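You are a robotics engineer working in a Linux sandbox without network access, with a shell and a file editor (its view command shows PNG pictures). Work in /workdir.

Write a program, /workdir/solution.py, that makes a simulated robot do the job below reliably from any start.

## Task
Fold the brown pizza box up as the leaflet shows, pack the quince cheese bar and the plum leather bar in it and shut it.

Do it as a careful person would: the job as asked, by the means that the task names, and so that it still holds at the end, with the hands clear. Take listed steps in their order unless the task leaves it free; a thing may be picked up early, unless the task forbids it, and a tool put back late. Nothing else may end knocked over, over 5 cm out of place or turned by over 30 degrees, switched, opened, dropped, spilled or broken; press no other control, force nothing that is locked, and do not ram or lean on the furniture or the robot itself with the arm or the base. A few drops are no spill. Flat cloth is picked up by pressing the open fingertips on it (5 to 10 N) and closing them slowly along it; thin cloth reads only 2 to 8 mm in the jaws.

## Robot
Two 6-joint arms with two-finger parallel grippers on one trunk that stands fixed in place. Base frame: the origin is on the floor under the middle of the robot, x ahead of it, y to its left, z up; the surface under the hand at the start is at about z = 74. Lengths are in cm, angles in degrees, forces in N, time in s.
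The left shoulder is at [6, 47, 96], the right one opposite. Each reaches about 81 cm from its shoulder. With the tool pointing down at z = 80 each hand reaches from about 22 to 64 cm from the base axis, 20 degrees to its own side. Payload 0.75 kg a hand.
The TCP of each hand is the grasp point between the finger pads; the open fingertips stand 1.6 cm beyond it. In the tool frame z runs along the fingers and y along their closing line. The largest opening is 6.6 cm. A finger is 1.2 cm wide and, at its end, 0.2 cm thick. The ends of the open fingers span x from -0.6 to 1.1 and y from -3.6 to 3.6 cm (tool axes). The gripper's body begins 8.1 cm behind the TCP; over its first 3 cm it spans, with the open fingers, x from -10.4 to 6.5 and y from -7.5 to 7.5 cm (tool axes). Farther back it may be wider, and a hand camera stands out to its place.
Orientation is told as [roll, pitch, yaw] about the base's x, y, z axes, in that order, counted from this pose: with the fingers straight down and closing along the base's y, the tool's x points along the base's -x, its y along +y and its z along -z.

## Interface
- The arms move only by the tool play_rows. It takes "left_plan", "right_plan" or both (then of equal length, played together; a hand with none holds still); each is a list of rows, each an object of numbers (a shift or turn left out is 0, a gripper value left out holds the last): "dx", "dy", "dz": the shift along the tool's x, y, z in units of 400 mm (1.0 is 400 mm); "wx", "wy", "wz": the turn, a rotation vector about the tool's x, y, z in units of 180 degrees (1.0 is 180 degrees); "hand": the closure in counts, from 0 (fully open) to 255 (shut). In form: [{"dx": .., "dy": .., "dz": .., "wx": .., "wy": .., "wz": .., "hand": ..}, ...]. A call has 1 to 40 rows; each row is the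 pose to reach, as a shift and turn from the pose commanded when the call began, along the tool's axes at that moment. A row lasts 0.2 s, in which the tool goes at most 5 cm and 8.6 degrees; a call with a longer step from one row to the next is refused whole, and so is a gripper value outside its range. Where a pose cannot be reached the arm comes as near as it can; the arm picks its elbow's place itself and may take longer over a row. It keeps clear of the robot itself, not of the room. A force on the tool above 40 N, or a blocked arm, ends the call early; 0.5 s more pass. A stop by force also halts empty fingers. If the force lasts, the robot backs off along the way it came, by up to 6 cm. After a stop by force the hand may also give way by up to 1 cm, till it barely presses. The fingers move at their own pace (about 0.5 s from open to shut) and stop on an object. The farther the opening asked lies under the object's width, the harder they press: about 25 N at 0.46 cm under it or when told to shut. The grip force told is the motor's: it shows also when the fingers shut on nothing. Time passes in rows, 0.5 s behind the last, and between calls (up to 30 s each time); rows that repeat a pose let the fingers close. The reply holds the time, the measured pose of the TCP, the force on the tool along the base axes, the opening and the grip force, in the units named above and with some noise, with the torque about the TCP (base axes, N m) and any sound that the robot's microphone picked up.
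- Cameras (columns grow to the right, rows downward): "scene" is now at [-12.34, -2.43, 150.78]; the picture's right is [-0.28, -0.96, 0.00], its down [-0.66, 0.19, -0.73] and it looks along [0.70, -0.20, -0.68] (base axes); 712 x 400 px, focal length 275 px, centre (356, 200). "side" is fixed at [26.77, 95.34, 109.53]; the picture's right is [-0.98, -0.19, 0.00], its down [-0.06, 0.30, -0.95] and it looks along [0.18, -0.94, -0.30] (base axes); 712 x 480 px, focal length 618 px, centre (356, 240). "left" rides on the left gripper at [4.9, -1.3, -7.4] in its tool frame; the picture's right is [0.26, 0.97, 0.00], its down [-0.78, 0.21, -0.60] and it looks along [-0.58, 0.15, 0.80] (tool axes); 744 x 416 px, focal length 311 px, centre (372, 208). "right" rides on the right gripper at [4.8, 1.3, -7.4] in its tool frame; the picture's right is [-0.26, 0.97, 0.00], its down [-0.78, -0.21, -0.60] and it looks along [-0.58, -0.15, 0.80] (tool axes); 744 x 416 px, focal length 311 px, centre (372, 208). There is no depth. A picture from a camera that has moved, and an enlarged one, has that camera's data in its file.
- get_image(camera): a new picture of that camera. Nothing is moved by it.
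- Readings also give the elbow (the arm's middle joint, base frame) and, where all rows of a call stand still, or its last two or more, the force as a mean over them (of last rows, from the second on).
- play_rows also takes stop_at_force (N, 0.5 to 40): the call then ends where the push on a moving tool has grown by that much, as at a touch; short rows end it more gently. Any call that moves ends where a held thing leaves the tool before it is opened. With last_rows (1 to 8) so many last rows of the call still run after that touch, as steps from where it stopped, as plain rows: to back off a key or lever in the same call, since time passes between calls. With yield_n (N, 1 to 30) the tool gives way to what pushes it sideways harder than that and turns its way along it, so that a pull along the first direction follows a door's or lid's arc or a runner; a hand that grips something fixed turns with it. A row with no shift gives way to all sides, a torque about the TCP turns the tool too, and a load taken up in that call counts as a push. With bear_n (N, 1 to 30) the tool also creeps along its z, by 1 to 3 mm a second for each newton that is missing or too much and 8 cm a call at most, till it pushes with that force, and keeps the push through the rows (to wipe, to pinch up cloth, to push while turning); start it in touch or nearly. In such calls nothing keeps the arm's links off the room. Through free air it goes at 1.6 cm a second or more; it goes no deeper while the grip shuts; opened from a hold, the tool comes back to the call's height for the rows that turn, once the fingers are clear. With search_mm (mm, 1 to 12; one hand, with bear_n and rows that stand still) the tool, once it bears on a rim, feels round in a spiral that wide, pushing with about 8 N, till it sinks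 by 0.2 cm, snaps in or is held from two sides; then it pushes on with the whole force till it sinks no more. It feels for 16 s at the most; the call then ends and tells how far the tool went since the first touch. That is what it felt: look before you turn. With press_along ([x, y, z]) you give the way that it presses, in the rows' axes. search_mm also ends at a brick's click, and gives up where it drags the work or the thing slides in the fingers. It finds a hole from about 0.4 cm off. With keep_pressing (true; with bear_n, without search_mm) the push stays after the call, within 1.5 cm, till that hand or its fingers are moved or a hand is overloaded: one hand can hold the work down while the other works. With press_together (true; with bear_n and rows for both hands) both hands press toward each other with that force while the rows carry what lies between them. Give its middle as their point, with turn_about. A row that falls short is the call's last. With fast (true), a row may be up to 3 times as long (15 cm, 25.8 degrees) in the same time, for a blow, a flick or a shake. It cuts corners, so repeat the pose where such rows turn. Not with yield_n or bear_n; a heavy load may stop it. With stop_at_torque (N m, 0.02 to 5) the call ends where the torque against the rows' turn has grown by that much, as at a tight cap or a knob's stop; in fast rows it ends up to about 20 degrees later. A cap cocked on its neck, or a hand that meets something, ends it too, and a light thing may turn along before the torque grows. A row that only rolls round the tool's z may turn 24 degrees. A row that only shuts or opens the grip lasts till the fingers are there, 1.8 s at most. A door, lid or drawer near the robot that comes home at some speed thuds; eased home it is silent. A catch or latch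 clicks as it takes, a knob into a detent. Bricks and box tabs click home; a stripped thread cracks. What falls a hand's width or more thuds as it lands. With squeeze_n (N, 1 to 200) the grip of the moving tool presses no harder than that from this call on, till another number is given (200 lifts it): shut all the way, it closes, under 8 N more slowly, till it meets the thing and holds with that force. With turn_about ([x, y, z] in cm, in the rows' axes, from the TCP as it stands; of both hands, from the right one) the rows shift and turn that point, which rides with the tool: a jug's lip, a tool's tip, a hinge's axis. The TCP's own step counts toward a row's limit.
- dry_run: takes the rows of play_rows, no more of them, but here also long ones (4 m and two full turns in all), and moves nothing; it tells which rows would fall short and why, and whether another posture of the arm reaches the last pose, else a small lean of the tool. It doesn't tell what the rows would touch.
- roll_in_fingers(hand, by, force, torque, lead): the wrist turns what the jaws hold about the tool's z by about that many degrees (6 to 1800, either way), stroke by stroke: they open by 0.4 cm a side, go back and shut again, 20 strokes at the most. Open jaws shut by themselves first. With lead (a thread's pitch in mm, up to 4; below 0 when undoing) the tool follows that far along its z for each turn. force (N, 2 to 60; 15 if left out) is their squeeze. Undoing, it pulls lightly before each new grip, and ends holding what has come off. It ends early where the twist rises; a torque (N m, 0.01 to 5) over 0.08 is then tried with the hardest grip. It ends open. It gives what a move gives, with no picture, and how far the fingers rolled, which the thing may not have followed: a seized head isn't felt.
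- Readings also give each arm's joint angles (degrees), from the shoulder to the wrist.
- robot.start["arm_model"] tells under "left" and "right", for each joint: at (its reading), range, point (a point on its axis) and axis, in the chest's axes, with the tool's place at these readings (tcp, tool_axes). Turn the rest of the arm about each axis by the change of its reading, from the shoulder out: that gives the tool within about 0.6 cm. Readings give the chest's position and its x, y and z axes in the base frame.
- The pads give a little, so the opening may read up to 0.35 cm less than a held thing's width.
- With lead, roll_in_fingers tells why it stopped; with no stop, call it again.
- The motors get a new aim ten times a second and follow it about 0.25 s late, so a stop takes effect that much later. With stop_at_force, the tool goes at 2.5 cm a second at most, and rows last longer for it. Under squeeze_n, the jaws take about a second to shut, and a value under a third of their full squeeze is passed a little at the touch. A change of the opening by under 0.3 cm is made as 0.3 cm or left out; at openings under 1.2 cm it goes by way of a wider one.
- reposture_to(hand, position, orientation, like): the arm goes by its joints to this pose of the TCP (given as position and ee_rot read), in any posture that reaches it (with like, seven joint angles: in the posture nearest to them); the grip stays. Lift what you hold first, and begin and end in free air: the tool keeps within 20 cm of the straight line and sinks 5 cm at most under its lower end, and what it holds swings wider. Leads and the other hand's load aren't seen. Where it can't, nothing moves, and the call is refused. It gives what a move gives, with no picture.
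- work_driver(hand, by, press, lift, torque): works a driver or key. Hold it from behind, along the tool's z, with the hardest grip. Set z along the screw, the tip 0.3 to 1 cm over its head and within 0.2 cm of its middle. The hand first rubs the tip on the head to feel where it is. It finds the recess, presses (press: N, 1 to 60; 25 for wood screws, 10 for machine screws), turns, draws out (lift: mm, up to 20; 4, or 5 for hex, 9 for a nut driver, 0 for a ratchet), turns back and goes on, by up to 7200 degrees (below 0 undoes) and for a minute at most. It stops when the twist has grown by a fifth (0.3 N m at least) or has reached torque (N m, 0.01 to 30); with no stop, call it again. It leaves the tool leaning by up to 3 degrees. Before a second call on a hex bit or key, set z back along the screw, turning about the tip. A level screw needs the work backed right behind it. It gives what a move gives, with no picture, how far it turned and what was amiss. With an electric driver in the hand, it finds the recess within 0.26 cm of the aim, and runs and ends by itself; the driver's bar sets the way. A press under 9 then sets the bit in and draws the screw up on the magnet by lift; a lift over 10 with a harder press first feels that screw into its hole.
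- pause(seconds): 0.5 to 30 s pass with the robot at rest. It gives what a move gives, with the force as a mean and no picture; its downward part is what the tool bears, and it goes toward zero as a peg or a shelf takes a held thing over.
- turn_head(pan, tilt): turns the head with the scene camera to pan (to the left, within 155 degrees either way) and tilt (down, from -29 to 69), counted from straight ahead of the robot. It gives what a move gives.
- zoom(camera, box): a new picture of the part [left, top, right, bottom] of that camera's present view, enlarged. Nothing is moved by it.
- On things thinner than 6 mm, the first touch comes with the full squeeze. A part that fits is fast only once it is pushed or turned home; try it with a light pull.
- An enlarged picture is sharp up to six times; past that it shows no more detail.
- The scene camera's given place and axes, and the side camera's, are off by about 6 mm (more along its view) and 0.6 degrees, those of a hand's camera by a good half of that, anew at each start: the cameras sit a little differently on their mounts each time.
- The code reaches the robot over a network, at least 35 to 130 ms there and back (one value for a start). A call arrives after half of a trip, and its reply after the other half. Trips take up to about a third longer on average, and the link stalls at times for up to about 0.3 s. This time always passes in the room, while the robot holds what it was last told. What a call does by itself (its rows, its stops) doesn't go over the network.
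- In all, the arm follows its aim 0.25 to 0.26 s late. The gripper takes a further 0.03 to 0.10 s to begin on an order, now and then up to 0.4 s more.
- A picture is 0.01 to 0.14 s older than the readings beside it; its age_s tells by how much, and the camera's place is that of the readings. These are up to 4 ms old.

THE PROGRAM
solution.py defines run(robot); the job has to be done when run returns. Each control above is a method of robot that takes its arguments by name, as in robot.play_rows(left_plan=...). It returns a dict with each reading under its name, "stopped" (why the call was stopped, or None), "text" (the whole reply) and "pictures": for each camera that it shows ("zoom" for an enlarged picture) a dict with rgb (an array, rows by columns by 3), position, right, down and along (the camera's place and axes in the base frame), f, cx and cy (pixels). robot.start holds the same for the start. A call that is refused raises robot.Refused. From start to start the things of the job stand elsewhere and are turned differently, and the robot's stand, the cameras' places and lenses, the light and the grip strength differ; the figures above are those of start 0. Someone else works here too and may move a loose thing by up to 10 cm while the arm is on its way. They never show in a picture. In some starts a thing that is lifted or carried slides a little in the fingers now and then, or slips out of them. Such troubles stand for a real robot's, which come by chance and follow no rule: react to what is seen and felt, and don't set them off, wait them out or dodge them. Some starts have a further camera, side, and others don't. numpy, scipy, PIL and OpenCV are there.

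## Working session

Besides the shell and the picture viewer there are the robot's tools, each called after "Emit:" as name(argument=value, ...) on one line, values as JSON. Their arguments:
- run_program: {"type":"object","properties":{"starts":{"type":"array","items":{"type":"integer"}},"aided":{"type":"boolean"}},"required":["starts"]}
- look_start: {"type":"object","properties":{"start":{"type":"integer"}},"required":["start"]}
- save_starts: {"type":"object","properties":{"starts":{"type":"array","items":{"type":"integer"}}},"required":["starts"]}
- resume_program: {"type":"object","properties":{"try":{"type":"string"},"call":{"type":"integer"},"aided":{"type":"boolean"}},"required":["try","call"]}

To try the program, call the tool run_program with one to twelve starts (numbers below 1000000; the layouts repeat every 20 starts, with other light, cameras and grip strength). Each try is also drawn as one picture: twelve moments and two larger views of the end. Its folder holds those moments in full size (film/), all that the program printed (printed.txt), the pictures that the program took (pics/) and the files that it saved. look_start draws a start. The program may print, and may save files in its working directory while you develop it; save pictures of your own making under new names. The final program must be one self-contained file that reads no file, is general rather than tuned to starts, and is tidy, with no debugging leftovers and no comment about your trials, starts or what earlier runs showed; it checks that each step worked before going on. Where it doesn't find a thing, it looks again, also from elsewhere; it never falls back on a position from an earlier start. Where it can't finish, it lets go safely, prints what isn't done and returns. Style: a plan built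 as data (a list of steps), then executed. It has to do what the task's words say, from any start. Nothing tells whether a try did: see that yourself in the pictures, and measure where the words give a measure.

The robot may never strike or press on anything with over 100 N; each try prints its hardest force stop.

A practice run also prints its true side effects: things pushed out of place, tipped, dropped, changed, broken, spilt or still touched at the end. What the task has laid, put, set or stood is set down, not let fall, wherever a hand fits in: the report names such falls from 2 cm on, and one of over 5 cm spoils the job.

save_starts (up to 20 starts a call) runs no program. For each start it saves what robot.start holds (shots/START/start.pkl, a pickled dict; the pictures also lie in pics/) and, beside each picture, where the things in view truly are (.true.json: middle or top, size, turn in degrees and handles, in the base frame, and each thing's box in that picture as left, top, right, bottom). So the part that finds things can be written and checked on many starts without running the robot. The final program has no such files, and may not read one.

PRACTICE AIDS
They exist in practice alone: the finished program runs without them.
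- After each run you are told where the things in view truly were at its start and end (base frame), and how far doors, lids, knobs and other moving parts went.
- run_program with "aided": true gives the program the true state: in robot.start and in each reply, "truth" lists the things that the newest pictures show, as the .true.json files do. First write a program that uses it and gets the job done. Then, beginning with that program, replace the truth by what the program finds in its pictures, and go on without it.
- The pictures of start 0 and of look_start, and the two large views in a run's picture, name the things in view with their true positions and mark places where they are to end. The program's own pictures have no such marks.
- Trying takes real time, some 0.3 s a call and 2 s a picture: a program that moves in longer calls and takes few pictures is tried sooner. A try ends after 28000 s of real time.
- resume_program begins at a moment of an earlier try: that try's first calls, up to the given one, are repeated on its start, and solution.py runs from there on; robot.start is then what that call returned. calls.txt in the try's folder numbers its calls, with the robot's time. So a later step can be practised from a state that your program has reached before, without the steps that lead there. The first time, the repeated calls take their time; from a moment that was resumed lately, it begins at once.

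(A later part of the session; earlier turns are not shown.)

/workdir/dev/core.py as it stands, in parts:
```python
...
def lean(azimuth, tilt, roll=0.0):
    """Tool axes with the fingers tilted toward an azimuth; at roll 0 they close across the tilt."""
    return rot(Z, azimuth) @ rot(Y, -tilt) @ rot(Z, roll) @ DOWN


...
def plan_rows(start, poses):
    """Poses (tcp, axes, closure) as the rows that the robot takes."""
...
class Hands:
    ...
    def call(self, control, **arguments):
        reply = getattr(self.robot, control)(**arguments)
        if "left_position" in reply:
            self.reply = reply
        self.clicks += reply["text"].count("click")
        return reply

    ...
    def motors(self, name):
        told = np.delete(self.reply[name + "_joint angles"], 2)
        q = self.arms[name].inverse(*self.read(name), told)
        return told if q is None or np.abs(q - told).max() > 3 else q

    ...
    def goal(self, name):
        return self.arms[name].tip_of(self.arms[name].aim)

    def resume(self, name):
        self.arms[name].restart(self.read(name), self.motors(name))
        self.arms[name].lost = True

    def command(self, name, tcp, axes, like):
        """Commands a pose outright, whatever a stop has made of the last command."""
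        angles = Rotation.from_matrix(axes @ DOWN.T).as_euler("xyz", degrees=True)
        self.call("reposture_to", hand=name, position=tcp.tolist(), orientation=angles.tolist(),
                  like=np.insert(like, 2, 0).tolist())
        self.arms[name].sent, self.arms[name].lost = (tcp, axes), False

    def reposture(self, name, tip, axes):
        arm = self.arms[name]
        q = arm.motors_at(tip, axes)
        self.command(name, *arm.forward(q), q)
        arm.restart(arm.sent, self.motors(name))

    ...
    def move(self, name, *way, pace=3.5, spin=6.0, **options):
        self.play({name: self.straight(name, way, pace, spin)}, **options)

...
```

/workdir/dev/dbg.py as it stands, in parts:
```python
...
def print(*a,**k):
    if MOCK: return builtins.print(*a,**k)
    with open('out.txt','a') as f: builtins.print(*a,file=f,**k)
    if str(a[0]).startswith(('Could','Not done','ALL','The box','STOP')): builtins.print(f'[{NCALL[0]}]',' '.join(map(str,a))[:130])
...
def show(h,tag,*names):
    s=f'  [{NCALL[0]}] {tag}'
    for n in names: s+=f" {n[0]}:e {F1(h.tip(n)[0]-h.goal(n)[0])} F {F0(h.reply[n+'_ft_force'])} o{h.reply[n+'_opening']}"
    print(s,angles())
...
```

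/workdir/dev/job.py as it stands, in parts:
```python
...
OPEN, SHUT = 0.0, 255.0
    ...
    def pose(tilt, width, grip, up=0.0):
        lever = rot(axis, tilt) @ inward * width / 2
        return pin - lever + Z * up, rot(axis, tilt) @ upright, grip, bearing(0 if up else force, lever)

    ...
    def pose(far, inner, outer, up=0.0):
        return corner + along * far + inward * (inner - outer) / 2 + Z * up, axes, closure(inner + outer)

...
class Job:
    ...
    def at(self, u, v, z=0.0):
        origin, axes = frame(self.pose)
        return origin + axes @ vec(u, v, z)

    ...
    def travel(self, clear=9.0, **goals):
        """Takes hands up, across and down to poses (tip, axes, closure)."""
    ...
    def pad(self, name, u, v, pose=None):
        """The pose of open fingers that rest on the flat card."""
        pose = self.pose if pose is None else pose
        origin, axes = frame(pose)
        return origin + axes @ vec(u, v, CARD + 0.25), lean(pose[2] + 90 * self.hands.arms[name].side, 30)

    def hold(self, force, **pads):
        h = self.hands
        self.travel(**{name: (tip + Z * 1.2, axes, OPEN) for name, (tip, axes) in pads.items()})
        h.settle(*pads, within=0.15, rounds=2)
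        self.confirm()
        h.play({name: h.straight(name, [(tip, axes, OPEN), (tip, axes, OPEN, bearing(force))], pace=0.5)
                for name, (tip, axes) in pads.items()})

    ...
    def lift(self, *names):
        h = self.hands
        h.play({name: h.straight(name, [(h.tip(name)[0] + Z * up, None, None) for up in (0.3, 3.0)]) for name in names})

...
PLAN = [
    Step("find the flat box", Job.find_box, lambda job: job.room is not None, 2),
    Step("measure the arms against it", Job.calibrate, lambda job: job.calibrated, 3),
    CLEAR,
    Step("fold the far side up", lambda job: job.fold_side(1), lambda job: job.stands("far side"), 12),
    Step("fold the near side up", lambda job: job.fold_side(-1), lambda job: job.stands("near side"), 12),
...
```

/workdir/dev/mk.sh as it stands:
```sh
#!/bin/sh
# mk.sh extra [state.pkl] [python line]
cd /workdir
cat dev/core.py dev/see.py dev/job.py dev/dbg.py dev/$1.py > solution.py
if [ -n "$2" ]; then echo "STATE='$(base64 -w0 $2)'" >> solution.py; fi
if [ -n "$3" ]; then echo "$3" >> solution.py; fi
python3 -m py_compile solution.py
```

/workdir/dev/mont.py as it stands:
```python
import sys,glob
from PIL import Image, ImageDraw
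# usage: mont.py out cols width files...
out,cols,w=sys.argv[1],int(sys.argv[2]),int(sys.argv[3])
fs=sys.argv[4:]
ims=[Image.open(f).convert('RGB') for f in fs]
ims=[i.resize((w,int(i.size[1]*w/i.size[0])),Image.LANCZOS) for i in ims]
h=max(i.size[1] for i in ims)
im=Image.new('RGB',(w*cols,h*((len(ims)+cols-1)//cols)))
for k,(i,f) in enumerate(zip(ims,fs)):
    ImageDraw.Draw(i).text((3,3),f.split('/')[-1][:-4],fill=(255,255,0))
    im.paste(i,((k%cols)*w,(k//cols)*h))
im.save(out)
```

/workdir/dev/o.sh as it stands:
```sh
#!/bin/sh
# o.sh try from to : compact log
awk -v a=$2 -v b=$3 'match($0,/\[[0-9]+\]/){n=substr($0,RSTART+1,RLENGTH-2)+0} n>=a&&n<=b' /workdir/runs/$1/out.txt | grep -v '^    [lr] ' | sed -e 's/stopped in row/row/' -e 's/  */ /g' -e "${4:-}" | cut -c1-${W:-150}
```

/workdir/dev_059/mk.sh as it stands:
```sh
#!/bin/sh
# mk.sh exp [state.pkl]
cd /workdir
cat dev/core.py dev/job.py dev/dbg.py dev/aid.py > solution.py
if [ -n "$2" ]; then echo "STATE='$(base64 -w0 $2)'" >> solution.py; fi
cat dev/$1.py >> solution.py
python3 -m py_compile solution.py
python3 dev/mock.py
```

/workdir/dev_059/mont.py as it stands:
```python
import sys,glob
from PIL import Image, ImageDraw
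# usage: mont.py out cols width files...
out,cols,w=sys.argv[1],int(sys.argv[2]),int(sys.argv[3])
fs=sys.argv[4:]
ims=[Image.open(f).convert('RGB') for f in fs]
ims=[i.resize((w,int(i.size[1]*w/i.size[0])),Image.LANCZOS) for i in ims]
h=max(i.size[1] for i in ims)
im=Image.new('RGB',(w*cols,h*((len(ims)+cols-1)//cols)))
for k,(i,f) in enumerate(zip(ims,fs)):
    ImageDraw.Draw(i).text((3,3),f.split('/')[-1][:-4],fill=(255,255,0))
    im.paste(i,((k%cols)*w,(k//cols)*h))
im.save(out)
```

```bash
cd /workdir; echo 3; W=170 sh dev/o.sh 070_start3 150 286 | grep -v "look\|bite" | head -40; sed -n 255,305p runs/070_start15/calls.txt | cut -c1-150 | tail -22
```

```text
3
== [151] fold the far side up t=239 | FaS=46 @31.1,2.2 3 t0
 [158] fold l:e 0.1,0.4,-0.2 F 4,-4,21 o3.22 | FaS=110 @31.2,2.3 3 t0
== [161] fold the far side up t=263 | FaS=56 @30.6,2.7 0 t0
 [167] dragged l:e 0.1,0.1,0.0 F -8,8,19 o6.58 r:e 0.2,-0.0,-0.1 F -13,-5,14 o6.6 | FaS=56 @33.1,2.1 3 t0
 [182] crushed 9 a151 l:e -0.6,-0.3,-0.1 F 13,-9,18 o0.0 | FBE=-24 FFE=-24 FaS=148 @32.7,2.3 5 t0
 [182] crushed 0 a151 l:e -0.6,-0.3,-0.1 F 13,-9,18 o0.0 | FBE=-24 FFE=-24 FaS=148 @32.7,2.3 5 t0
 [182] crushed 0 a151 l:e -0.6,-0.3,-0.1 F 13,-9,18 o0.0 | FBE=-24 FFE=-24 FaS=148 @32.7,2.3 5 t0
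== [187] fold the near side up t=311 | FBE=-10 FFE=-10 FaS=82 @32.7,2.3 5 t0
 [194] dragged l:e 0.2,0.4,0.0 F -8,11,14 o6.6 r:e 0.3,-0.5,-0.1 F -11,-1,15 o6.6 | FBE=-10 FFE=-10 FaS=82 @38.2,-2.7 7 t0
 [209] TEXT row 25 (right hand): the held thing lef
 [211] fold r:e 0.1,-0.3,-0.1 F 9,7,-2 o4.67 | FBE=-10 FFE=-10 FaS=82 NFE=5 NS=6 @38.3,-2.7 7 t0
== [216] fold the near side up t=373 | FBE=-10 FFE=-10 FaS=82 NS=6 @38.5,-2.4 8 t0
 [229] TEXT row 29 (right hand): the force on the tool passed its limit at 40 N (the readings are fro
 [229] at stop r:e -0.2,-0.1,0.1 F 4,2,2 o5.11 | FBE=-10 FFE=-10 FaS=82 NS=36 @38.5,-2.3 8 t0
 [230] TEXT stopped (left hand): the force on the tool passed its limit at 44 N (the readings are from after the
 [232] fold r:e -0.0,-0.0,0.1 F 7,7,2 o5.13 | FBE=-10 FFE=-10 FaS=82 NS=33 @38.9,-2.3 7 t0
== [238] fold the near side up t=418 | FBE=-6 FFE=-10 FaS=82 NS=25 @39.4,-5.2 21 t0
 [245] dragged l:e 0.8,1.4,0.4 F -10,6,4 o6.6 r:e -0.7,0.3,-0.0 F 11,4,-0 o6.6 | FBE=-11 FFE=-10 FaS=72 NS=25 @38.3,-3.0 10 t0
 [259] fold r:e -0.3,-0.4,-0.2 F -16,-6,30 o5.04 | FBE=-10 FFE=-10 FaS=72 NS=78 @38.2,-3.0 10 t0
== [262] fold the near side up t=464 | FBE=-9 FFE=-10 FaS=72 NS=38 @39.5,-3.6 5 t0
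 [272] fold r:e -0.3,-0.5,-0.4 F -9,-1,27 o3.38 | FBE=-9 FFE=-10 FaS=72 NS=106 @39.4,-3.8 5 t0
== [275] fold the near side up t=492 | FBE=-9 FFE=-10 FaS=72 NS=54 @40.1,-3.8 2 t0
 [286] crushed 3 a158 r:e 1.1,-2.0,-1.7 F -16,-12,6 o0.0 | FBE=-9 FFE=-10 FaS=72 NS=17 @49.1,-2.2 18 t0
 [286] crushed 0 a158 r:e 1.1,-2.0,-1.7 F -16,-12,6 o0.0 | FBE=-9 FFE=-10 FaS=72 NS=17 @49.1,-2.2 18 t0
 [286] crushed 0 a158 r:e 1.1,-2.0,-1.7 F -16,-12,6 o0.0 | FBE=-9 FFE=-10 FaS=72 NS=17 @49.1,-2.2 18 t0
284 523.6 s play_rows
285 523.7 s zoom
286 525.8 s play_rows
287 530.0 s play_rows
288 531.0 s play_rows
289 531.2 s zoom
290 536.6 s play_rows
291 537.7 s play_rows
292 538.8 s play_rows
293 539.9 s play_rows
294 540.9 s play_rows
295 545.0 s play_rows
296 546.5 s play_rows
297 547.6 s play_rows
298 551.9 s play_rows
299 552.0 s zoom
300 553.6 s zoom
301 555.1 s zoom
302 556.7 s zoom
303 562.0 s zoom
304 567.5 s zoom
305 572.9 s zoom
```

```bash
cd /workdir; ls runs/070_start0 | tr '\n' ' '; cat dev/x1.py | head -30; grep -A0 "TEXT" runs/070_start*/out.txt | grep -v "held thing\|click" | cut -c1-330 | head -20
```

```text
calls.txt film film.png log.pkl out.txt pics printed.txt solution.py state_0.pkl state_112.pkl state_136.pkl state_147.pkl state_164.pkl state_184.pkl state_216.pkl state_226.pkl state_239.pkl state_264.pkl state_281.pkl state_317.pkl state_341.pkl state_355.pkl state_379.pkl state_403.pkl state_426.pkl state_443.pkl state_479.pkl state_5.pkl state_512.pkl state_537.pkl state_551.pkl state_563.pkl state_58.pkl state_69.pkl state_99.pkl def fold_front(self):
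    h = self.hands
    self.bring("walls")
    self.expect({"front wall": 90, "wall top": 80, "inner wall": 101})
    self.hold(15, left=self.pad("left", 0, 2))
    rise, tuck = self.approach("right", self.roll_way(), 0.15)
    h.move("right", *rise[:21], pace=1.2, spin=3, squeeze_n=200); show(h, "t4", "right")
    for k in range(21,41,5): h.move("right", *rise[k:k+5], pace=1.2, spin=3); show(h, f"t{(k+4)//5}", "right")
    self.lift("left"); self.park("left")
    for k in range(0,15,5): h.move("right", *tuck[k:k+5], pace=1.2, spin=3); show(h, "tuck", "right")
    self.seat_tabs()
    self.leave_front()
PLAN[9]=PLAN[9]._replace(act=fold_front)
--
--
runs/070_start10/out.txt:  [224] TEXT stopped in row 9 (left hand): the force on the tool passed its limit at 40 N (the readings are from 
--
runs/070_start10/out.txt:  [251] TEXT stopped in row 33 (right hand): the force on the tool passed its limit at 40 N (the readings are fro
--
runs/070_start10/out.txt:  [436] TEXT stopped in row 15 (right hand): the force on the tool passed its limit at 40 N (the readings are fro
--
--
--
runs/070_start12/out.txt:  [584] TEXT stopped in row 5 (left hand): the force on the tool passed its limit at 56 N (the readings are from 
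--
runs/070_start12/out.txt:  [613] TEXT stopped in row 5 (left hand): the force on the tool passed its limit at 47 N (the readings are from 
--
runs/070_start15/out.txt:  [216] TEXT stopped in row 9 (left hand): the force on the tool passed its limit at 56 N (the readings are from 
--
runs/070_start18/out.txt:  [148] TEXT stopped in row 2 (left hand): the force on the tool passed its limit at 40 N (the readings are from 
--
--
runs/070_start18/out.txt:  [245] TEXT stopped in row 35 (right hand): the force on the tool passed its limit at 40 N (the readings are fro
```

```bash
cd /workdir; export OMP_NUM_THREADS=1 OPENBLAS_NUM_THREADS=1; cat > dev/x1.py <<'E'
def exper(self):
    h = self.hands
    L=h.arms['left']; R=h.arms['right']
    self.hold(12, left=self.pad("left", 0, 4))
    show(h,'held','left')
    tip=self.at(0,-16,0.6); ax=lean(self.pose[2]+90,10)
    self.travel(right=(tip+Z*2,ax,SHUT))
    show(h,'above','left','right')
    rows=plan_rows(R.sent,[(R.sent[0]-Z*k*0.7,R.sent[1],None) for k in range(1,12)])
    r=h.call('play_rows',right_plan=rows); print(r['text'][-700:])
    show(h,'stopped','left','right')
    h.resume('right'); h.call('pause',seconds=1.0); show(h,'paused','left','right')
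    self.lift('right'); show(h,'lifted r','left','right')
    L.trim=np.zeros(6)
    self.lift('left'); h.move('left',(tip*0+self.at(0,4,8),None,None)); show(h,'lifted l','left','right')
    h.reposture('left',*h.goal('left')); h.move('left',(self.at(0,4,6),None,None)); h.move('left',(self.at(0,4,8),None,None)); show(h,'resynced','left')
    self.hold(12, left=self.pad("left", 0, 4)); show(h,'held','left')
    h.command('left',*L.sent,h.motors('left')); show(h,'commanded','left')
    h.command('left',*L.sent,h.motors('left')); show(h,'commanded','left')
    self.lift('left'); h.move('left',(self.at(0,4,8),None,None)); show(h,'lifted l','left')
    raise SystemExit
PLAN[3]=PLAN[3]._replace(act=exper)
E
sh dev/mk.sh x1 runs/070_start0/state_99.pkl; W=120 sh dev/o.sh 070_start0 69 112 | grep ==
```

```text
== [69] fold the far side up t=80 | @42.2,10.4 -10 t0
== [99] fold the far side up t=140 | FaS=25 @34.0,2.3 1 t0
== [112] fold the far side up t=166 | FaS=36 @33.1,2.7 -2 t0
```

Emit:
resume_program(try="070_start0", call=99, aided=true)

```text
start 0: the program ran to its end; ended at 173 s after 27 calls; force stops 1, the hardest at 53 N; side effects: none; picture: runs/071_start0/film.png
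truly, at the start (base frame, cm): brown pizza box middle [42.2, 10.4, 74.1], turned -10.0 degrees; quince cheese bar middle [37.3, -24.0, 74.8], turned -64.0 degrees; brown pizza box inside top [42.2, 10.5, 74.3], turned -10.0 degrees; plum leather bar middle [63.2, -18.3, 74.8], turned -99.0 degrees; brown pizza box left front ear middle [29.3, 1.3, 74.1], turned to -0.0 degrees (shut 90.0, open 0.0); brown pizza box left side middle [31.3, 12.3, 74.1], turned to -0.0 degrees (shut 90.0, open 0.0); brown pizza box inner wall middle [39.0, -7.4, 74.1], turned to -0.0 degrees (shut 90.0, open 0.0); brown pizza box front wall middle [40.1, -1.0, 74.1], turned to -0.0 degrees (shut 90.0, open 0.0); brown pizza box wall top middle [39.5, -4.2, 74.1], turned to -0.0 degrees (shut 90.0, open 0.0); brown pizza box left back ear middle [33.3, 23.4, 74.1], turned to 0.0 degrees (shut 90.0, open 0.0); brown pizza box back wall middle [44.2, 21.8, 74.1], turned to -0.0 degrees (shut 90.0, open 0.0); brown pizza box right front ear middle [51.0, -2.7, 74.1], turned to -0.0 degrees (shut 90.0, open 0.0); brown pizza box right side middle [53.1, 8.4, 74.1], turned to -0.0 degrees (shut 90.0, open 0.0); brown pizza box left lid wing middle [36.5, 34.8, 74.1], turned to 0.0 degrees (shut 90.0, open 0.0); brown pizza box right back ear middle [55.0, 19.5, 74.1], turned to 0.0 degrees (shut 90.0, open 0.0)
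truly, at the end (base frame, cm): brown pizza box middle [34.2, 2.4, 74.2], turned 1.0 degrees; quince cheese bar middle [47.5, -35.9, 74.8], turned -1.0 degrees; brown pizza box inside top [34.2, 2.5, 74.3], turned 1.0 degrees; plum leather bar middle [63.2, -18.3, 74.8], turned -99.0 degrees; brown pizza box wall top middle [34.4, -12.4, 74.2], turned to -0.1 degrees (shut 90.0, open 0.0); brown pizza box inner wall middle [34.5, -15.6, 74.2], turned to 0.1 degrees (shut 90.0, open 0.0); brown pizza box front wall middle [34.4, -9.2, 74.2], turned to 0.0 degrees (shut 90.0, open 0.0); brown pizza box back wall middle [34.0, 14.0, 74.1], turned to -0.0 degrees (shut 90.0, open 0.0); brown pizza box right front ear middle [45.1, -8.7, 75.4], turned to 0.0 degrees (shut 90.0, open 0.0); brown pizza box left front ear middle [23.3, -9.1, 74.2], turned to 0.2 degrees (shut 90.0, open 0.0); brown pizza box right side middle [45.0, 2.6, 75.4], turned to 25.3 degrees (shut 90.0, open 0.0); brown pizza box right back ear middle [44.7, 13.8, 75.4], turned to 1.2 degrees (shut 90.0, open 0.0); brown pizza box left side middle [23.1, 2.2, 74.2], turned to 0.0 degrees (shut 90.0, open 0.0); brown pizza box left back ear middle [22.9, 13.5, 74.2], turned to 0.0 degrees (shut 90.0, open 0.0); brown pizza box lid middle [33.8, 25.0, 74.1], turned to -0.0 degrees (shut 90.0, open 0.0); brown pizza box left lid wing middle [23.8, 25.2, 74.2], turned to 0.0 degrees (shut 90.0, open 0.0)
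truly, parts that move: brown pizza box left front ear turns from 90 (shut) to 0 (open) degrees: -0 at the start, -0 to 0.2 on the way, 0.2 at the end; brown pizza box left side turns from 90 (shut) to 0 (open) degrees: -0 at the start, -0 to -0 on the way, 0 at the end; brown pizza box inner wall turns from 90 (shut) to 0 (open) degrees: -0 at the start, -0 to 0.2 on the way, 0.1 at the end; brown pizza box front wall turns from 90 (shut) to 0 (open) degrees: -0 at the start, -0 to 0.2 on the way, 0 at the end; brown pizza box wall top turns from 90 (shut) to 0 (open) degrees: -0 at the start, -0.2 to 0.1 on the way, -0.1 at the end; brown pizza box left back ear turns from 90 (shut) to 0 (open) degrees: 0 at the start, 0 to 0 on the way, 0 at the end; brown pizza box back wall turns from 90 (shut) to 0 (open) degrees: -0 at the start, -0 to -0 on the way, -0 at the end; brown pizza box right front ear turns from 90 (shut) to 0 (open) degrees: -0 at the start, -0 to -0 on the way, 0 at the end
```

```bash
cd /workdir; cut -c1-260 runs/071_start0/out.txt | grep -v "^left_\|^right_\|^chest\|^head" | sed 's/| FaS.*//'
```

```text
== [99] fold the far side up t=140 |  @34.0,2.3 1 t0
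  [105] held l:e 0.2,0.1,-0.1 F 1,-0,15 o6.57 
  [107] above l:e 0.2,0.1,-0.1 F 0,-0,16 o6.57 r:e 0.1,0.0,0.1 F -1,-2,3 o0.0 
  [108] TEXT stopped in row 8 (right hand): the force on the tool passed its limit at 53 N (the readings are from
  [108] at stop r:e 0.3,0.1,-2.2 F -3,-1,1 o0.0 

right joints allow a turn about the tool's z of: [230.0, -120.0]
stops so far: 1, the hardest at 53 N
stopped in row 8 (right hand): the force on the tool passed its limit at 53 N (the readings are from after the stop); the commanded pose is now the measured one
  [108] stopped l:e 0.2,0.2,-0.0 F -2,3,2 o6.58 r:e 0.3,0.1,-2.2 F -3,-1,1 o0.0 
  [109] paused l:e 0.2,0.2,-0.0 F -2,2,2 o6.6 r:e -0.0,-0.1,-0.0 F -1,-1,-0 o0.0 
  [110] lifted r l:e 0.2,0.2,0.0 F -2,1,2 o6.6 r:e 0.2,0.2,0.6 F 0,-1,-8 o0.0 
  [112] lifted l l:e 0.9,-0.5,1.9 F 1,-0,-8 o6.6 r:e 0.3,0.2,0.7 F 2,0,-8 o0.0 
  [115] resynced l:e -0.0,-0.1,-0.1 F 1,0,-8 o6.6 
  [122] held l:e -0.0,0.1,-0.0 F -0,0,15 o6.59 
  [123] commanded l:e -0.0,0.1,-0.1 F 1,-0,18 o6.59 
  [124] commanded l:e -0.0,0.1,-0.1 F 1,0,18 o6.59 
  [126] lifted l l:e 0.1,-0.1,0.0 F 0,0,-8 o6.6 
```

```bash
cd /workdir; echo 15; W=150 sh dev/o.sh 070_start15 205 222 | head; echo 10;  W=150 sh dev/o.sh 070_start10 220 256 | grep -v look | head -14; echo 18; W=150 sh dev/o.sh 070_start18 144 151;  W=150 sh dev/o.sh 070_start18 243 249; ls runs/070_start15/film; ls runs/070_start15/pics | tail -32 | tr '\n' ' '
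```

```text
15
 [213] bite r:e -0.0,0.0,0.0 F 4,2,11 o5.14 | FBE=-11 FFE=-11 FaS=83 @38.1,-2.3 7 t0
 [215] fold r:e 0.0,0.0,0.1 F 7,7,-1 o5.11 | FBE=-11 FFE=-11 FaS=83 NS=27 @38.1,-2.3 7 t0
 [216] TEXT row 9 (left hand): the force on the tool passed its limit at 56 N (the readings are from 
 [216] at stop r:e -0.5,0.1,-0.6 F 2,1,4 o6.6 | FBE=-11 FFE=-10 FaS=83 NS=22 @38.3,-2.1 8 t0
 [222] look 38.3,-2.2,8.2 err 0.0,0.1,0.1 mis 0.000 NS=22
== [222] fold the near side up t=395 | FBE=-11 FFE=-10 FaS=83 NS=22 @38.3,-2.1 8 t0
10
 [221] bite r:e -0.4,0.0,0.0 F -2,-3,15 o5.42 | FBE=-10 FFE=-10 FaS=82 @37.8,-2.4 7 t0
 [223] fold r:e -0.3,-0.1,-0.0 F 8,10,-3 o5.15 | FBE=-10 FFE=-10 FaS=82 NFE=5 NS=24 @37.8,-2.4 7 t0
 [224] TEXT row 9 (left hand): the force on the tool passed its limit at 40 N (the readings are from 
 [224] at stop r:e -0.6,-0.5,-1.0 F 2,-1,4 o6.6 | FBE=-10 FFE=-10 FaS=83 NS=18 @38.0,-2.4 9 t0
== [230] fold the near side up t=370 | FBE=-10 FFE=-10 FaS=82 NS=18 @38.1,-2.4 9 t0
 [239] bite r:e -0.1,-0.3,-0.1 F -5,-6,18 o6.07 | FBE=-10 FFE=-10 FaS=82 NS=18 @38.0,-2.4 9 t0
 [240] fold r:e 0.0,-0.5,-0.3 F -12,-5,29 o5.47 | FBE=-10 FFE=-10 FaS=82 NS=69 @38.1,-2.4 9 t0
== [243] fold the near side up t=397 | FBE=-10 FFE=-10 FaS=82 NS=34 @38.9,-3.0 5 t0
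 [250] bite r:e -0.2,-0.2,-0.1 F -2,-2,15 o5.89 | FBE=-10 FFE=-10 FaS=82 NS=34 @38.8,-3.1 5 t0
 [251] TEXT row 33 (right hand): the force on the tool passed its limit at 40 N (the readings are fro
 [251] at stop r:e 0.0,-0.4,-0.4 F 0,-2,3 o3.98 | FBE=-10 FFE=-10 FaS=82 NS=99 @38.8,-3.1 5 t0
Could not fold the near side up at this go: row 33 (right hand): the force on the tool passed its limit at 40 N (the readings are from after the stop)
18
 [146] bite l:e 0.2,0.1,0.1 F 5,-6,2 o5.07 | FaS=42 @32.1,1.1 2 t0
 [147] fold l:e 0.3,0.6,-0.2 F 6,0,19 o3.31 | FaS=101 @31.7,1.2 2 t0
 [148] TEXT row 2 (left hand): the force on the tool passed its limit at 40 N (the readings are from 
 [148] at stop l:e -0.7,0.6,-7.6 F -2,4,4 o3.97 | FaS=94 @31.7,1.2 2 t0
 [244] bite r:e -0.1,-0.3,-0.1 F -0,-1,14 o5.45 | FBE=-14 FFE=-14 FaS=84 NS=40 @38.6,-3.4 6 t0
 [245] TEXT row 35 (right hand): the force on the tool passed its limit at 40 N (the readings are fro
 [245] at stop r:e -0.1,-0.6,-0.4 F 2,1,3 o3.76 | FBE=-14 FFE=-14 FaS=84 NS=98 @38.9,-3.5 7 t0
Could not fold the near side up at this go: row 35 (right hand): the force on the tool passed its limit at 40 N (the readings are from after the stop)
00_0s.png
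01_17s.png
02_48s.png
03_76s.png
04_112s.png
05_165s.png
06_212s.png
07_306s.png
08_428s.png
09_568s.png
10_636s.png
11_742s.png
367_zoom.json 367_zoom.png 368_zoom.json 368_zoom.png 370_zoom.json 370_zoom.png 371_zoom.json 371_zoom.png 372_zoom.json 372_zoom.png 373_zoom.json 373_zoom.png 374_zoom.json 374_zoom.png 375_zoom.json 375_zoom.png 376_zoom.json 376_zoom.png 378_zoom.json 378_zoom.png 379_zoom.json 379_zoom.png 380_zoom.json 380_zoom.png 381_zoom.json 381_zoom.png 382_zoom.json 382_zoom.png 383_zoom.json 383_zoom.png 384_zoom.json 384_zoom.png 
```

```bash
cd /workdir; cat dev/guard.py | head -30; grep -n "clear" dev/mock.py | head; ls runs/070_start15/pics | grep -c .; python3 dev/mont.py tmp/m.png 2 640 runs/070_start15/film/09_568s.png runs/070_start15/pics/$(ls runs/070_start15/pics | grep png | sed -n '1p' >/dev/null; ls runs/070_start15/pics | grep zoom.png | tail -41 | head -1)
```

```text
import pickle,re,sys
exec(open('dev/core.py').read())
g=pickle.load(open('runs/047_start0/guard.pkl','rb'))
st=pickle.load(open('runs/045_start0/state_iw.pkl','rb'))
L,R=Arm('left'),Arm('right')
print([x[3][-260:] for x in g if 'short' in x[3]][:2])
data=[]
for m,tips,A,text in g:
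    k=re.search(r'\(row (\d+): the arm would meet the other',text)
    if 'short' in text and not k: print('other',text[:200]); continue
    f=re.search(r'short: row (\d+)',text)
    i=int(f[1])-1 if f else None
    e,w,tcp,ax=R.links(m); right=(tcp+ax@TIP,ax,e,w)
    def left(j):
        q=L.inverse(tips[j]-A@TIP,A); e,w,tcp,ax=L.links(q); return (tips[j],A,e,w)
    if i is None: data.append((right,left(len(tips)-1),None))
    elif i>0: data.append((right,left(i-1),left(i)))
pickle.dump(data,open('/tmp/gd.pkl','wb'))
def box(x0,x1,y0,y1,z0,z1,d=1.0):
    gx,gy,gz=[np.linspace(a,b,max(2,int((b-a)/d)+1)) for a,b in((x0,x1),(y0,y1),(z0,z1))]
    P=np.stack(np.meshgrid(gx,gy,gz),-1).reshape(-1,3); return P
from scipy.spatial import cKDTree
parts={'rail':box(-3.4,1.1,-7.5,7.5,-12.7,-9.7),'house':box(-10.8,-6,-2.1,2.1,-16,-12.6),'cam':box(4.2,6.1,-2.2,2.2,-11,-9),'motor':box(-2.5,2.5,-2.5,2.5,-23,-12),
 'fing':np.array([(0,s*(3.3+0.25*d),-d) for s in(1,-1) for d in np.arange(0,10,0.7)])}
def pts(h):
    tip,ax,e,w=h; out={k:tip+v@ax.T for k,v in parts.items()}
    return out
def dist(a,b):
    A,B=pts(a),pts(b)
    return min((cKDTree(A[i]).query(B[j])[0].min(),i,j) for i in A for j in B)
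86:Job.look=lambda job:job.unsure.clear()
88:    buf=io.StringIO(); JOB.clear()
228
```

View /workdir/tmp/m.png

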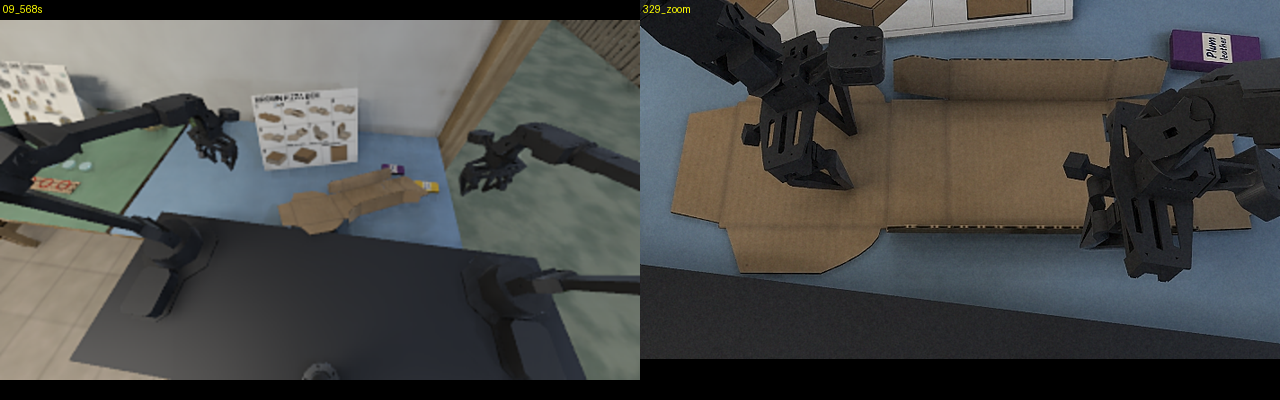

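```bash
cd /workdir; F='s/FBE=[0-9]* FFE=[0-9]* //;s/FW=90 //;s/NBE=[0-9]* NFE=[0-9]* //;s/IW=[0-9]* //;s/WT=[0-9]* //;s/FaS=[0-9]* //;s/NS=[0-9]* //'; echo 5; W=150 sh dev/o.sh 070_start5 500 520 "$F"| head -12;  W=150 sh dev/o.sh 070_start5 575 608 "$F"| head -30; echo 7;  W=150 sh dev/o.sh 070_start7 520 668 "$F" | grep -v "taken\|confirm" | head -40
```

```text
5
 [501] under l:e -0.1,0.1,-0.1 F -4,6,5 o6.59 | BW=7 LF=9 NLW=92 @39.3,-15.0 -3 t4
 [508] at 128 l:e 0.6,0.4,-0.1 F -4,3,4 o2.11 r:e -0.1,-0.2,0.1 F -1,3,22 o4.96 | BW=6 LF=9 NLW=154 @39.3,-15.0 -3 t6
 [511] TEXT row 1 (left hand): the force on the tool passed its limit at 40 N (the readings are from 
 [511] at stop l:e -0.5,0.1,0.2 F 4,-1,1 o0.0 | BW=6 LF=9 NLW=172 @39.3,-15.0 -3 t6
Could not fold the near wing at this go: row 1 (left hand): the force on the tool passed its limit at 40 N (the readings are from after the stop); the
 [518] look 39.6,-15.2,-2.1 err 0.1,0.2,-0.0 mis 0.001 WT=75(82) FFE=93(90) NLW=98(101)
== [518] fold the far wing t=998 | BW=6 LF=9 NLW=101 @39.1,-15.4 -2 t0
 [575] look 34.9,-12.4,4.7 err -0.0,0.1,-0.4 mis 0.000 WT=75(82) LF=73 FFE=93(90)
 bar q 49.8,-33.6,-3.0 0.71 true 49.6,-33.4,0.2
 bar p 58.2,-17.2,-90.0 0.82 true 58.0,-17.2,-89.8
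== [576] pack the quince cheese bar t=1116 | BW=5 FLW=98 LF=74 NLW=100 @34.5,-12.5 5 t0
 bar q 49.8,-33.4,0.0 0.78 true 49.6,-33.4,0.2
 [580] carry r:e 0.1,-0.1,0.1 F 2,0,6 o4.58 | BW=5 FLW=98 LF=74 NLW=100 @34.5,-12.5 5 t0
 [581] carry r:e -0.1,0.0,0.0 F 14,7,-7 o4.58 | BW=5 FLW=98 LF=74 NLW=100 @34.5,-12.5 5 t0
 [582] carry r:e -0.1,0.0,-0.0 F -9,-12,0 o4.58 | BW=5 FLW=98 LF=74 NLW=100 @34.5,-12.5 5 t0
 [583] put r:e -0.1,-0.0,0.2 F 4,4,7 o4.58 | BW=5 FLW=98 LF=74 NLW=100 @34.5,-12.5 5 t0
 [586] look 34.9,-12.4,4.7 err -0.0,0.1,-0.1 mis 0.002 WT=75(82) FFE=93(90)
 bar q 37.8,-12.8,-81.0 0.73 true 37.7,-12.7,-83.8
 bar p 58.2,-17.2,-90.0 0.82 true 58.0,-17.2,-89.8
 bar q 37.8,-12.8,-81.0 0.72 true 37.7,-12.7,-83.8
 bar p 58.2,-17.2,-90.0 0.82 true 58.0,-17.2,-89.8
== [588] pack the plum leather bar t=1140 | BW=5 FLW=98 LF=74 NLW=100 @34.5,-12.5 5 t0
 bar p 57.8,-17.2,-90.0 0.88 true 58.0,-17.2,-89.8
 [593] carry r:e -0.1,0.2,-0.3 F -9,-3,1 o0.0 | BW=5 FLW=98 LF=74 NLW=100 @34.5,-12.5 5 t0
Could not pack the plum leather bar at this go: the plum leather bar is not between the fingers
 [597] look 34.9,-12.4,4.7 err -0.0,0.1,-0.1 mis 0.002 WT=75(82) FFE=93(90) NLW=105(100)
 bar q 37.8,-12.8,-81.0 0.73 true 37.7,-12.7,-83.8
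 bar p 64.2,-10.8,-90.0 0.81 true 64.2,-10.9,-89.8
== [598] pack the plum leather bar t=1162 | BW=5 FLW=98 LF=74 NLW=100 @34.5,-12.5 5 t0
 [603] taken r:e -0.1,0.2,-0.0 F 4,4,6 o0.83 | BW=5 FLW=98 LF=74 NLW=100 @34.4,-12.3 5 t0
 [607] look 35.5,-12.1,5.5 err 0.1,0.1,-0.0 mis 0.002 WT=75(82) FFE=93(90) NLW=105(100)
Could not pack the plum leather bar at this go: there is no free place for the plum leather bar
 [608] look 35.5,-12.1,5.5 err 0.1,0.2,-0.0 mis 0.002 WT=75(82) FFE=93(90) NLW=105(100)
 bar q 38.6,-12.8,-81.0 0.72 true 38.4,-12.4,-83.8
 bar p 64.2,-10.8,-90.0 0.82 true 64.2,-10.9,-89.8
7
 [525] at 128 l:e 1.0,0.3,0.5 F -7,4,12 o4.14 r:e 0.3,-0.4,0.7 F -2,-1,4 o5.04 | BW=9 LF=8 NLW=99 @38.0,-14.7 -11 t9
 [530] over l:e 0.0,-0.2,0.0 F 7,-5,-10 o0.0 | BW=8 LF=8 NLW=91 @37.5,-14.9 -17 t5
 [535] look 37.1,-15.3,-18.1 err 0.0,0.1,0.0 mis 0.000 WT=86(77) FFE=92(90) NFE=93(90) NLW=87(91)
 [536] look 37.1,-15.3,-18.1 err 0.0,0.0,0.1 mis 0.000 WT=86(77) IW=105(102) FFE=92(90) FBE=95(91) NLW=87(91)
== [536] fold the far wing t=973 | BW=9 LF=8 NLW=91 @37.5,-14.9 -17 t0
 [548] look 35.8,-11.6,6.6 err 0.1,0.1,0.2 mis 0.000 WT=86(77) FFE=92(90) NLW=87(91)
 [559] under l:e -0.4,0.1,-0.1 F -8,5,6 o6.59 | BW=9 LF=8 NLW=91 @35.8,-10.8 8 t3
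 [566] at 128 l:e -0.5,0.3,-0.5 F 5,3,2 o3.85 r:e 0.3,0.3,1.4 F -1,0,7 o5.04 | BW=8 FLW=19 L=4 LF=8 NLW=91 @41.2,-10.8 30 t9
 [571] over l:e 0.1,0.2,-0.0 F 4,2,4 o2.3 | BW=8 FLW=8 L=7 LF=8 NLW=91 @41.3,-11.4 32 t8
 [572] TEXT row 12 (left hand): the held thing left
 [578] look 40.2,-12.7,24.9 err -0.1,0.1,-0.2 mis 0.001 WT=85(76) LF=5(7) FFE=92(90) FLW=13 NLW=87(91)
 [579] look 40.2,-12.7,24.9 err -0.1,0.1,-0.2 mis 0.000 WT=85(76) LF=5(7) FFE=92(90) FLW=13 NLW=87(91)
== [579] fold the far wing t=1050 | BW=8 FLW=12 LF=7 NLW=91 @40.7,-12.4 26 t0
 [591] look 35.3,-10.7,7.6 err 0.0,0.1,-0.0 mis 0.000 WT=85(76) FFE=92(90)
 [605] under l:e -0.2,-0.0,-0.0 F -8,4,5 o6.59 | BW=8 FLW=12 LF=7 NLW=91 @35.3,-9.8 8 t4
 [612] at 128 l:e -0.6,0.0,-0.5 F 3,1,2 o3.82 r:e 0.8,0.5,2.1 F -2,-4,4 o5.04 | BW=6 FLW=15 L=3 LF=7 NLW=91 @41.7,-8.8 33 t7
 [617] over l:e 1.0,0.5,0.4 F 3,5,11 o2.59 | BW=6 FLW=6 L=10 LF=7 NLW=91 @42.0,-9.0 34 t6
 [618] TEXT row 14 (left hand): the held thing left
 [623] look 41.5,-9.4,28.1 err -0.1,0.1,-0.1 mis 0.000 WT=81(76) FFE=92(90) FLW=13
 [624] look 41.5,-9.4,28.1 err -0.1,0.1,-0.2 mis 0.001 WT=81(76) FFE=92(90) FLW=13
== [624] fold the far wing t=1130 | BW=8 FLW=13 LF=6 NLW=91 @41.9,-9.0 29 t0
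 [636] look 35.0,-10.2,7.8 err 0.0,0.1,0.3 mis 0.000 WT=81(76) FFE=92(90)
 [650] under l:e -0.2,0.1,-0.1 F -8,4,6 o6.59 | BW=8 FLW=12 LF=6 NLW=91 @34.9,-9.3 9 t3
 [657] at 128 l:e -0.8,-0.3,-0.3 F 1,-0,3 o3.71 r:e 1.2,0.9,3.1 F 0,1,4 o5.0 | BW=12 FLW=13 LF=6 NLW=91 @36.1,-9.4 21 t0
 [661] over l:e 0.9,0.5,0.4 F -2,10,26 o2.59 | BW=8 FLW=3 L=10 LF=6 NLW=91 @36.9,-9.5 23 t9
 [662] TEXT row 14 (left hand): the held thing left
 [667] look 36.7,-8.7,16.8 err 0.0,0.1,0.1 mis 0.007 WT=81(76) FFE=92(90) FLW=47(10) NS=91(89)
 [668] look 36.7,-8.7,16.7 err -0.0,0.1,0.1 mis 0.007 WT=81(76) FFE=92(90) FLW=37(10) NS=92(89)
Not done: fold the far wing; fold the flap; pack the quince cheese bar; pack the plum leather bar; shut the lid
```

```bash
cd /workdir; F='s/FBE=[0-9]* FFE=[0-9]* //;s/FW=90 //;s/NBE=[0-9]* NFE=[0-9]* //;s/IW=[0-9]* //;s/WT=[0-9]* //;s/FaS=[0-9]* //;s/NS=[0-9]* //'; echo 12; W=150 sh dev/o.sh 070_start12 565 672 "$F"| grep -v "taken\|confirm\|bar \|carry" | head -32; echo 10; W=190 sh dev/o.sh 070_start10 405 442 | tail -12; for s in 0 5 7 12 18; do grep -h "risen\|tucked\|click" runs/070_start$s/out.txt | cut -c1-150; done
```

```text
12
 [569] at 128 l:e -0.2,-0.2,-0.2 F 3,-1,6 o2.62 r:e 0.0,-0.4,0.1 F 3,8,23 o4.98 | BW=8 FLW=160 LF=8 NLW=99 @35.6,-12.4 5 t8
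 [570] over l:e 0.1,0.1,0.1 F -6,4,16 o0.0 | BW=8 FLW=172 LF=8 NLW=99 @35.6,-12.4 5 t8
 [575] look 35.0,-12.3,4.6 err 0.0,0.1,0.1 mis 0.000 WT=65(76) FFE=94(90) FLW=95 NFE=93(90)
== [575] fold the flap t=1157 | BW=8 FLW=95 LF=8 NLW=99 @35.6,-12.5 5 t0
 [584] TEXT row 5 (left hand): the force on the tool passed its limit at 56 N (the readings are from 
 [584] at stop l:e -0.1,2.0,-0.0 F -8,10,12 o0.0 | BW=8 FLW=95 LF=8 NLW=99 @35.6,-12.4 4 t3
Could not fold the flap at this go: row 5 (left hand): the force on the tool passed its limit at 56 N (the readings are from after the stop); the comm
 [591] look 35.0,-12.3,4.6 err 0.1,0.1,0.0 mis 0.000 WT=65(76) LF=9 FFE=94(90) NFE=93(90)
== [591] fold the flap t=1187 | BW=8 FLW=95 LF=8 NLW=99 @35.6,-12.4 5 t0
 [601] look 35.4,-11.9,6.1 err 0.1,0.1,0.0 mis 0.000 WT=63(76) FFE=94(90) NFE=93(90) NLW=97(99)
 [613] TEXT row 5 (left hand): the force on the tool passed its limit at 47 N (the readings are from 
 [613] at stop l:e -0.1,1.3,-0.0 F 0,-2,-0 o0.0 | BW=10 FLW=95 LF=8 NLW=99 @36.1,-11.9 6 t2
Could not fold the flap at this go: row 5 (left hand): the force on the tool passed its limit at 47 N (the readings are from after the stop); the comm
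 [620] look 35.5,-11.9,6.2 err 0.0,0.1,0.1 mis 0.000 WT=61(75) LF=8 FFE=94(90) NFE=93(90) NLW=96(99)
== [620] fold the flap t=1235 | BW=10 FLW=95 LF=8 NLW=99 @36.1,-12.0 6 t0
 [629] under l:e -0.0,-0.0,0.0 F -5,3,6 o0.0 | BW=10 FLW=95 LF=8 NLW=99 @36.0,-11.9 6 t2
 [636] at 128 l:e -0.2,-0.3,0.1 F -5,5,7 o0.0 r:e 0.0,-0.2,0.1 F 1,6,22 o4.96 | BW=9 FLW=95 LF=133 NLW=99 @36.2,-12.0 6 t9
 [637] over l:e -0.2,-0.3,-0.0 F -5,4,8 o0.0 | BW=9 FLW=95 LF=156 NLW=99 @36.2,-12.0 6 t9
 [642] look 35.6,-12.0,6.0 err 0.1,0.0,-0.1 mis 0.000 WT=59(75) LF=81 FFE=94(90) NFE=93(90)
 [652] put r:e -0.0,-0.1,0.1 F 2,2,3 o4.6 | BW=9 FLW=95 LF=81 NLW=99 @36.2,-12.1 6 t0
 [655] look 35.6,-12.0,6.0 err 0.1,0.0,-0.1 mis 0.000 WT=58(75) FFE=94(90) NFE=93(90)
 [664] put r:e -0.1,0.1,0.3 F -6,-6,11 o4.58 | BW=9 FLW=95 LF=81 NLW=99 @36.2,-12.1 6 t0
 [667] look 35.6,-12.0,5.8 err 0.1,0.0,-0.1 mis 0.035 WT=56(75) FFE=94(90) NFE=93(90)
 [668] look 35.6,-12.0,5.8 err 0.1,0.0,-0.1 mis 0.035 WT=56(75) IW=101(104) FFE=94(90) NFE=93(90)
 [669] look 35.6,-12.1,5.8 err 0.1,0.0,-0.0 mis 0.033 WT=57(75) IW=101(104) FFE=94(90) NS=95(88) NFE=93(90)
 [670] look 35.6,-12.0,5.7 err 0.1,0.0,-0.1 mis 0.035 BW=8 L=0 LF=81 FFE=94(90) FBE=92 FLW=95 NFE=93(90) NBE=91 NLW=99
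 [671] look 35.6,-12.0,5.7 err 0.1,0.0,-0.1 mis 0.035 BW=7 L=0 LF=81 FFE=94(90) FBE=92 FLW=94 NFE=93(90) NBE=91 NLW=99
 [672] look 35.6,-12.0,5.7 err 0.1,0.0,-0.1 mis 0.035 BW=7 L=0 LF=81 FFE=94(90) FBE=92 FLW=95 NFE=93(90) NBE=91 NLW=99
10
 [405] clamped r:e 0.1,-0.1,-0.1 F 6,9,-3 o0.69 | FBE=93 FFE=78 FaS=83 IW=11 NBE=93 NFE=172 NS=91 @36.1,1.4 2 t0
 [415] clamped r:e 0.0,-0.1,0.2 F -8,-8,5 o0.69 | FBE=93 FFE=172 FaS=89 IW=11 NBE=93 NFE=92 NS=86 @36.1,1.4 2 t0
 [420] look 36.0,1.3,2.0 err 0.1,0.1,0.2 mis 0.000 FFE=92 NFE=93
== [420] roll the front wall over the ears and lock its tabs t=756 | FBE=93 FFE=93 FaS=83 IW=11 NBE=93 NFE=92 NS=86 @36.0,1.5 2 t0
 [432] risen r:e 0.6,0.2,0.4 F -5,-6,14 o2.22 | FBE=93 FFE=95 FaS=83 FW=86 IW=34 NBE=93 NFE=92 NS=86 WT=60 @36.0,1.7 2 t0
 [436] TEXT row 15 (right hand): the force on the tool passed its limit at 40 N (the readings are fro
 [436] at stop r:e 1.5,1.1,3.6 F 7,8,3 o3.42 | FBE=93 FFE=100 FaS=86 FW=91 IW=32 NBE=93 NFE=105 NS=86 WT=64 @36.9,3.6 1 t0
Could not roll the front wall over the ears and lock its tabs at this go: row 15 (right hand): the force on the tool passed its limit at 40 N (the readings are from after the stop); the comm
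 [441] look 36.9,7.9,1.9 err 0.1,0.0,0.2 mis 0.000 FW=49 WT=93(35) IW=88(17)
 [442] look 36.9,7.9,1.9 err 0.1,0.0,0.2 mis 0.000 FW=49 WT=93(35) IW=88(17)
Not done: roll the front wall over the ears and lock its tabs; fold the back wall up; fold the near wing; fold the far wing; fold the flap; pack the quince cheese bar; pack the plum leather 
  [414] risen r:e 0.2,0.0,0.5 F -7,-6,13 o2.11 | FBE=93 FFE=92 FaS=89 FW=86 IW=39 NBE=92 NFE=93 NS=88 WT=57 @35.5,0.8 -1 t0
  [418] tucked r:e 0.0,0.2,0.3 F -8,-9,5 o3.47 | FBE=93 FFE=90 FaS=90 FW=89 IW=46 NBE=92 NFE=90 NS=90 WT=96 @35.5,0.8 -1 t0
  [422] TEXT None heard: click, click
  [431] risen r:e 0.4,-0.1,0.4 F -3,-4,11 o2.05 | FBE=92 FFE=92 FaS=86 FW=85 IW=37 NBE=92 NFE=92 NS=88 WT=67 @34.9,1.0 -1 t0
  [435] tucked r:e 0.4,0.1,0.3 F -7,-10,6 o3.17 | FBE=92 FFE=90 FaS=90 FW=89 IW=50 NBE=92 NFE=90 NS=90 WT=97 @34.9,1.1 -1 t0
  [439] TEXT None heard: click, click
  [432] risen r:e 0.5,-0.1,0.4 F -6,-7,12 o2.09 | FBE=92 FFE=93 FaS=86 FW=84 IW=38 NBE=93 NFE=92 NS=86 WT=64 @35.6,1.2 2 t0
  [436] tucked r:e 0.5,0.1,0.3 F -6,-9,6 o3.24 | FBE=92 FFE=90 FaS=89 FW=88 IW=60 NBE=93 NFE=90 NS=89 WT=87 @35.5,1.3 2 t0
  [446] TEXT None heard: click, click
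  [445] risen r:e 0.4,0.3,0.4 F -6,-6,12 o2.13 | FBE=92 FFE=93 FaS=84 FW=88 IW=38 NBE=93 NFE=93 NS=88 WT=61 @35.9,1.1 1 t0
  [449] tucked r:e 0.2,0.3,0.1 F -6,-8,4 o3.38 | FBE=92 FFE=90 FaS=89 FW=88 IW=59 NBE=92 NFE=90 NS=89 WT=89 @36.2,1.4 0 t0
  [466] TEXT None heard: click, click
  [423] risen r:e 0.2,0.1,0.2 F -5,-5,10 o2.15 | FBE=92 FFE=94 FaS=86 FW=88 IW=39 NBE=92 NFE=92 NS=86 WT=65 @36.0,0.7 2 t0
  [427] tucked r:e 0.0,0.1,0.1 F -8,-10,5 o3.21 | FBE=92 FFE=90 FaS=90 FW=89 IW=51 NBE=92 NFE=90 NS=90 WT=96 @36.0,0.8 2 t0
  [430] TEXT None heard: click, click
```

```bash
cd /workdir; for f in runs/070_start*/out.txt runs/066_start*/out.txt; do echo $f | cut -c6-16 | tr '\n' ' '; awk '/crushed/{l=$0;next} l&&/look/{match(l,/a[0-9]+ [lr]/); a=substr(l,RSTART,RLENGTH); match(l,/F [-0-9,]+/); f=substr(l,RSTART,RLENGTH); s=(a~/l$/)?"FaS":"NS"; match(l,s"=[0-9]+"); t=substr(l,RSTART,RLENGTH); match($0,s"=[0-9()]+"); printf "%s %s %s seen %s",a,f,t,substr($0,RSTART,RLENGTH); l=""; w=s; next} w&&/==/{match($0,w"=[0-9]+"); printf " rest %s | ",substr($0,RSTART,RLENGTH); w=""} END{print ""}' $f; done
```

```text
070_start0/ a152 l F 9,-5,16 FaS=148 seen FaS=81 rest FaS=80 | a155 l F 10,-0,26 FaS=153 seen FaS=84(88) rest FaS=88 | a151 r F -20,-10,28 NS=151 seen NS=85(88) rest NS=88 | 
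070_start10 a151 l F 9,-2,20 FaS=148 seen FaS=84 rest FaS=82 | a151 r F -20,-7,30 NS=151 seen NS=85 rest NS=86 | 
070_start12 a151 l F 10,1,20 FaS=149 seen FaS=85 rest FaS=84 | a151 r F -16,-7,23 NS=150 seen NS=85 rest NS=87 | 
070_start15 a151 l F 10,-8,17 FaS=148 seen FaS=84 rest FaS=83 | a152 r F -15,-4,27 NS=152 seen NS=90
070_start18 a153 l F 12,-3,22 FaS=150 seen FaS=86 rest FaS=85 | a151 r F -19,-7,25 NS=150 seen NS=84 rest NS=85 | 
070_start3/ a151 l F 13,-9,18 FaS=148 seen FaS=84 rest FaS=82 | a158 r F -16,-12,6 NS=17 seen NS=34 rest NS=35 | a159 r F -15,-11,7 NS=21 seen NS=42 rest NS=42 | 
070_start5/ a153 l F 13,-6,22 FaS=151 seen FaS=87 rest FaS=85 | 
070_start7/ a153 l F 13,-6,22 FaS=151 seen FaS=86 rest FaS=85 | a151 r F -18,-7,27 NS=150 seen NS=84 rest NS=85 | 
066_start0/ a151 l F 10,-5,21 FaS=149 seen FaS=84 rest FaS=83 | 
066_start10 a153 l F 10,2,26 FaS=151 seen FaS=87 rest FaS=86 | 
066_start12 a152 l F 12,-3,24 FaS=152 seen FaS=90 rest FaS=88 | a149 r F -19,-10,29 NS=148 seen NS=81 rest NS=83 | 
066_start3/ a153 l F 13,-7,22 FaS=151 seen FaS=88 rest FaS=86 | 
```

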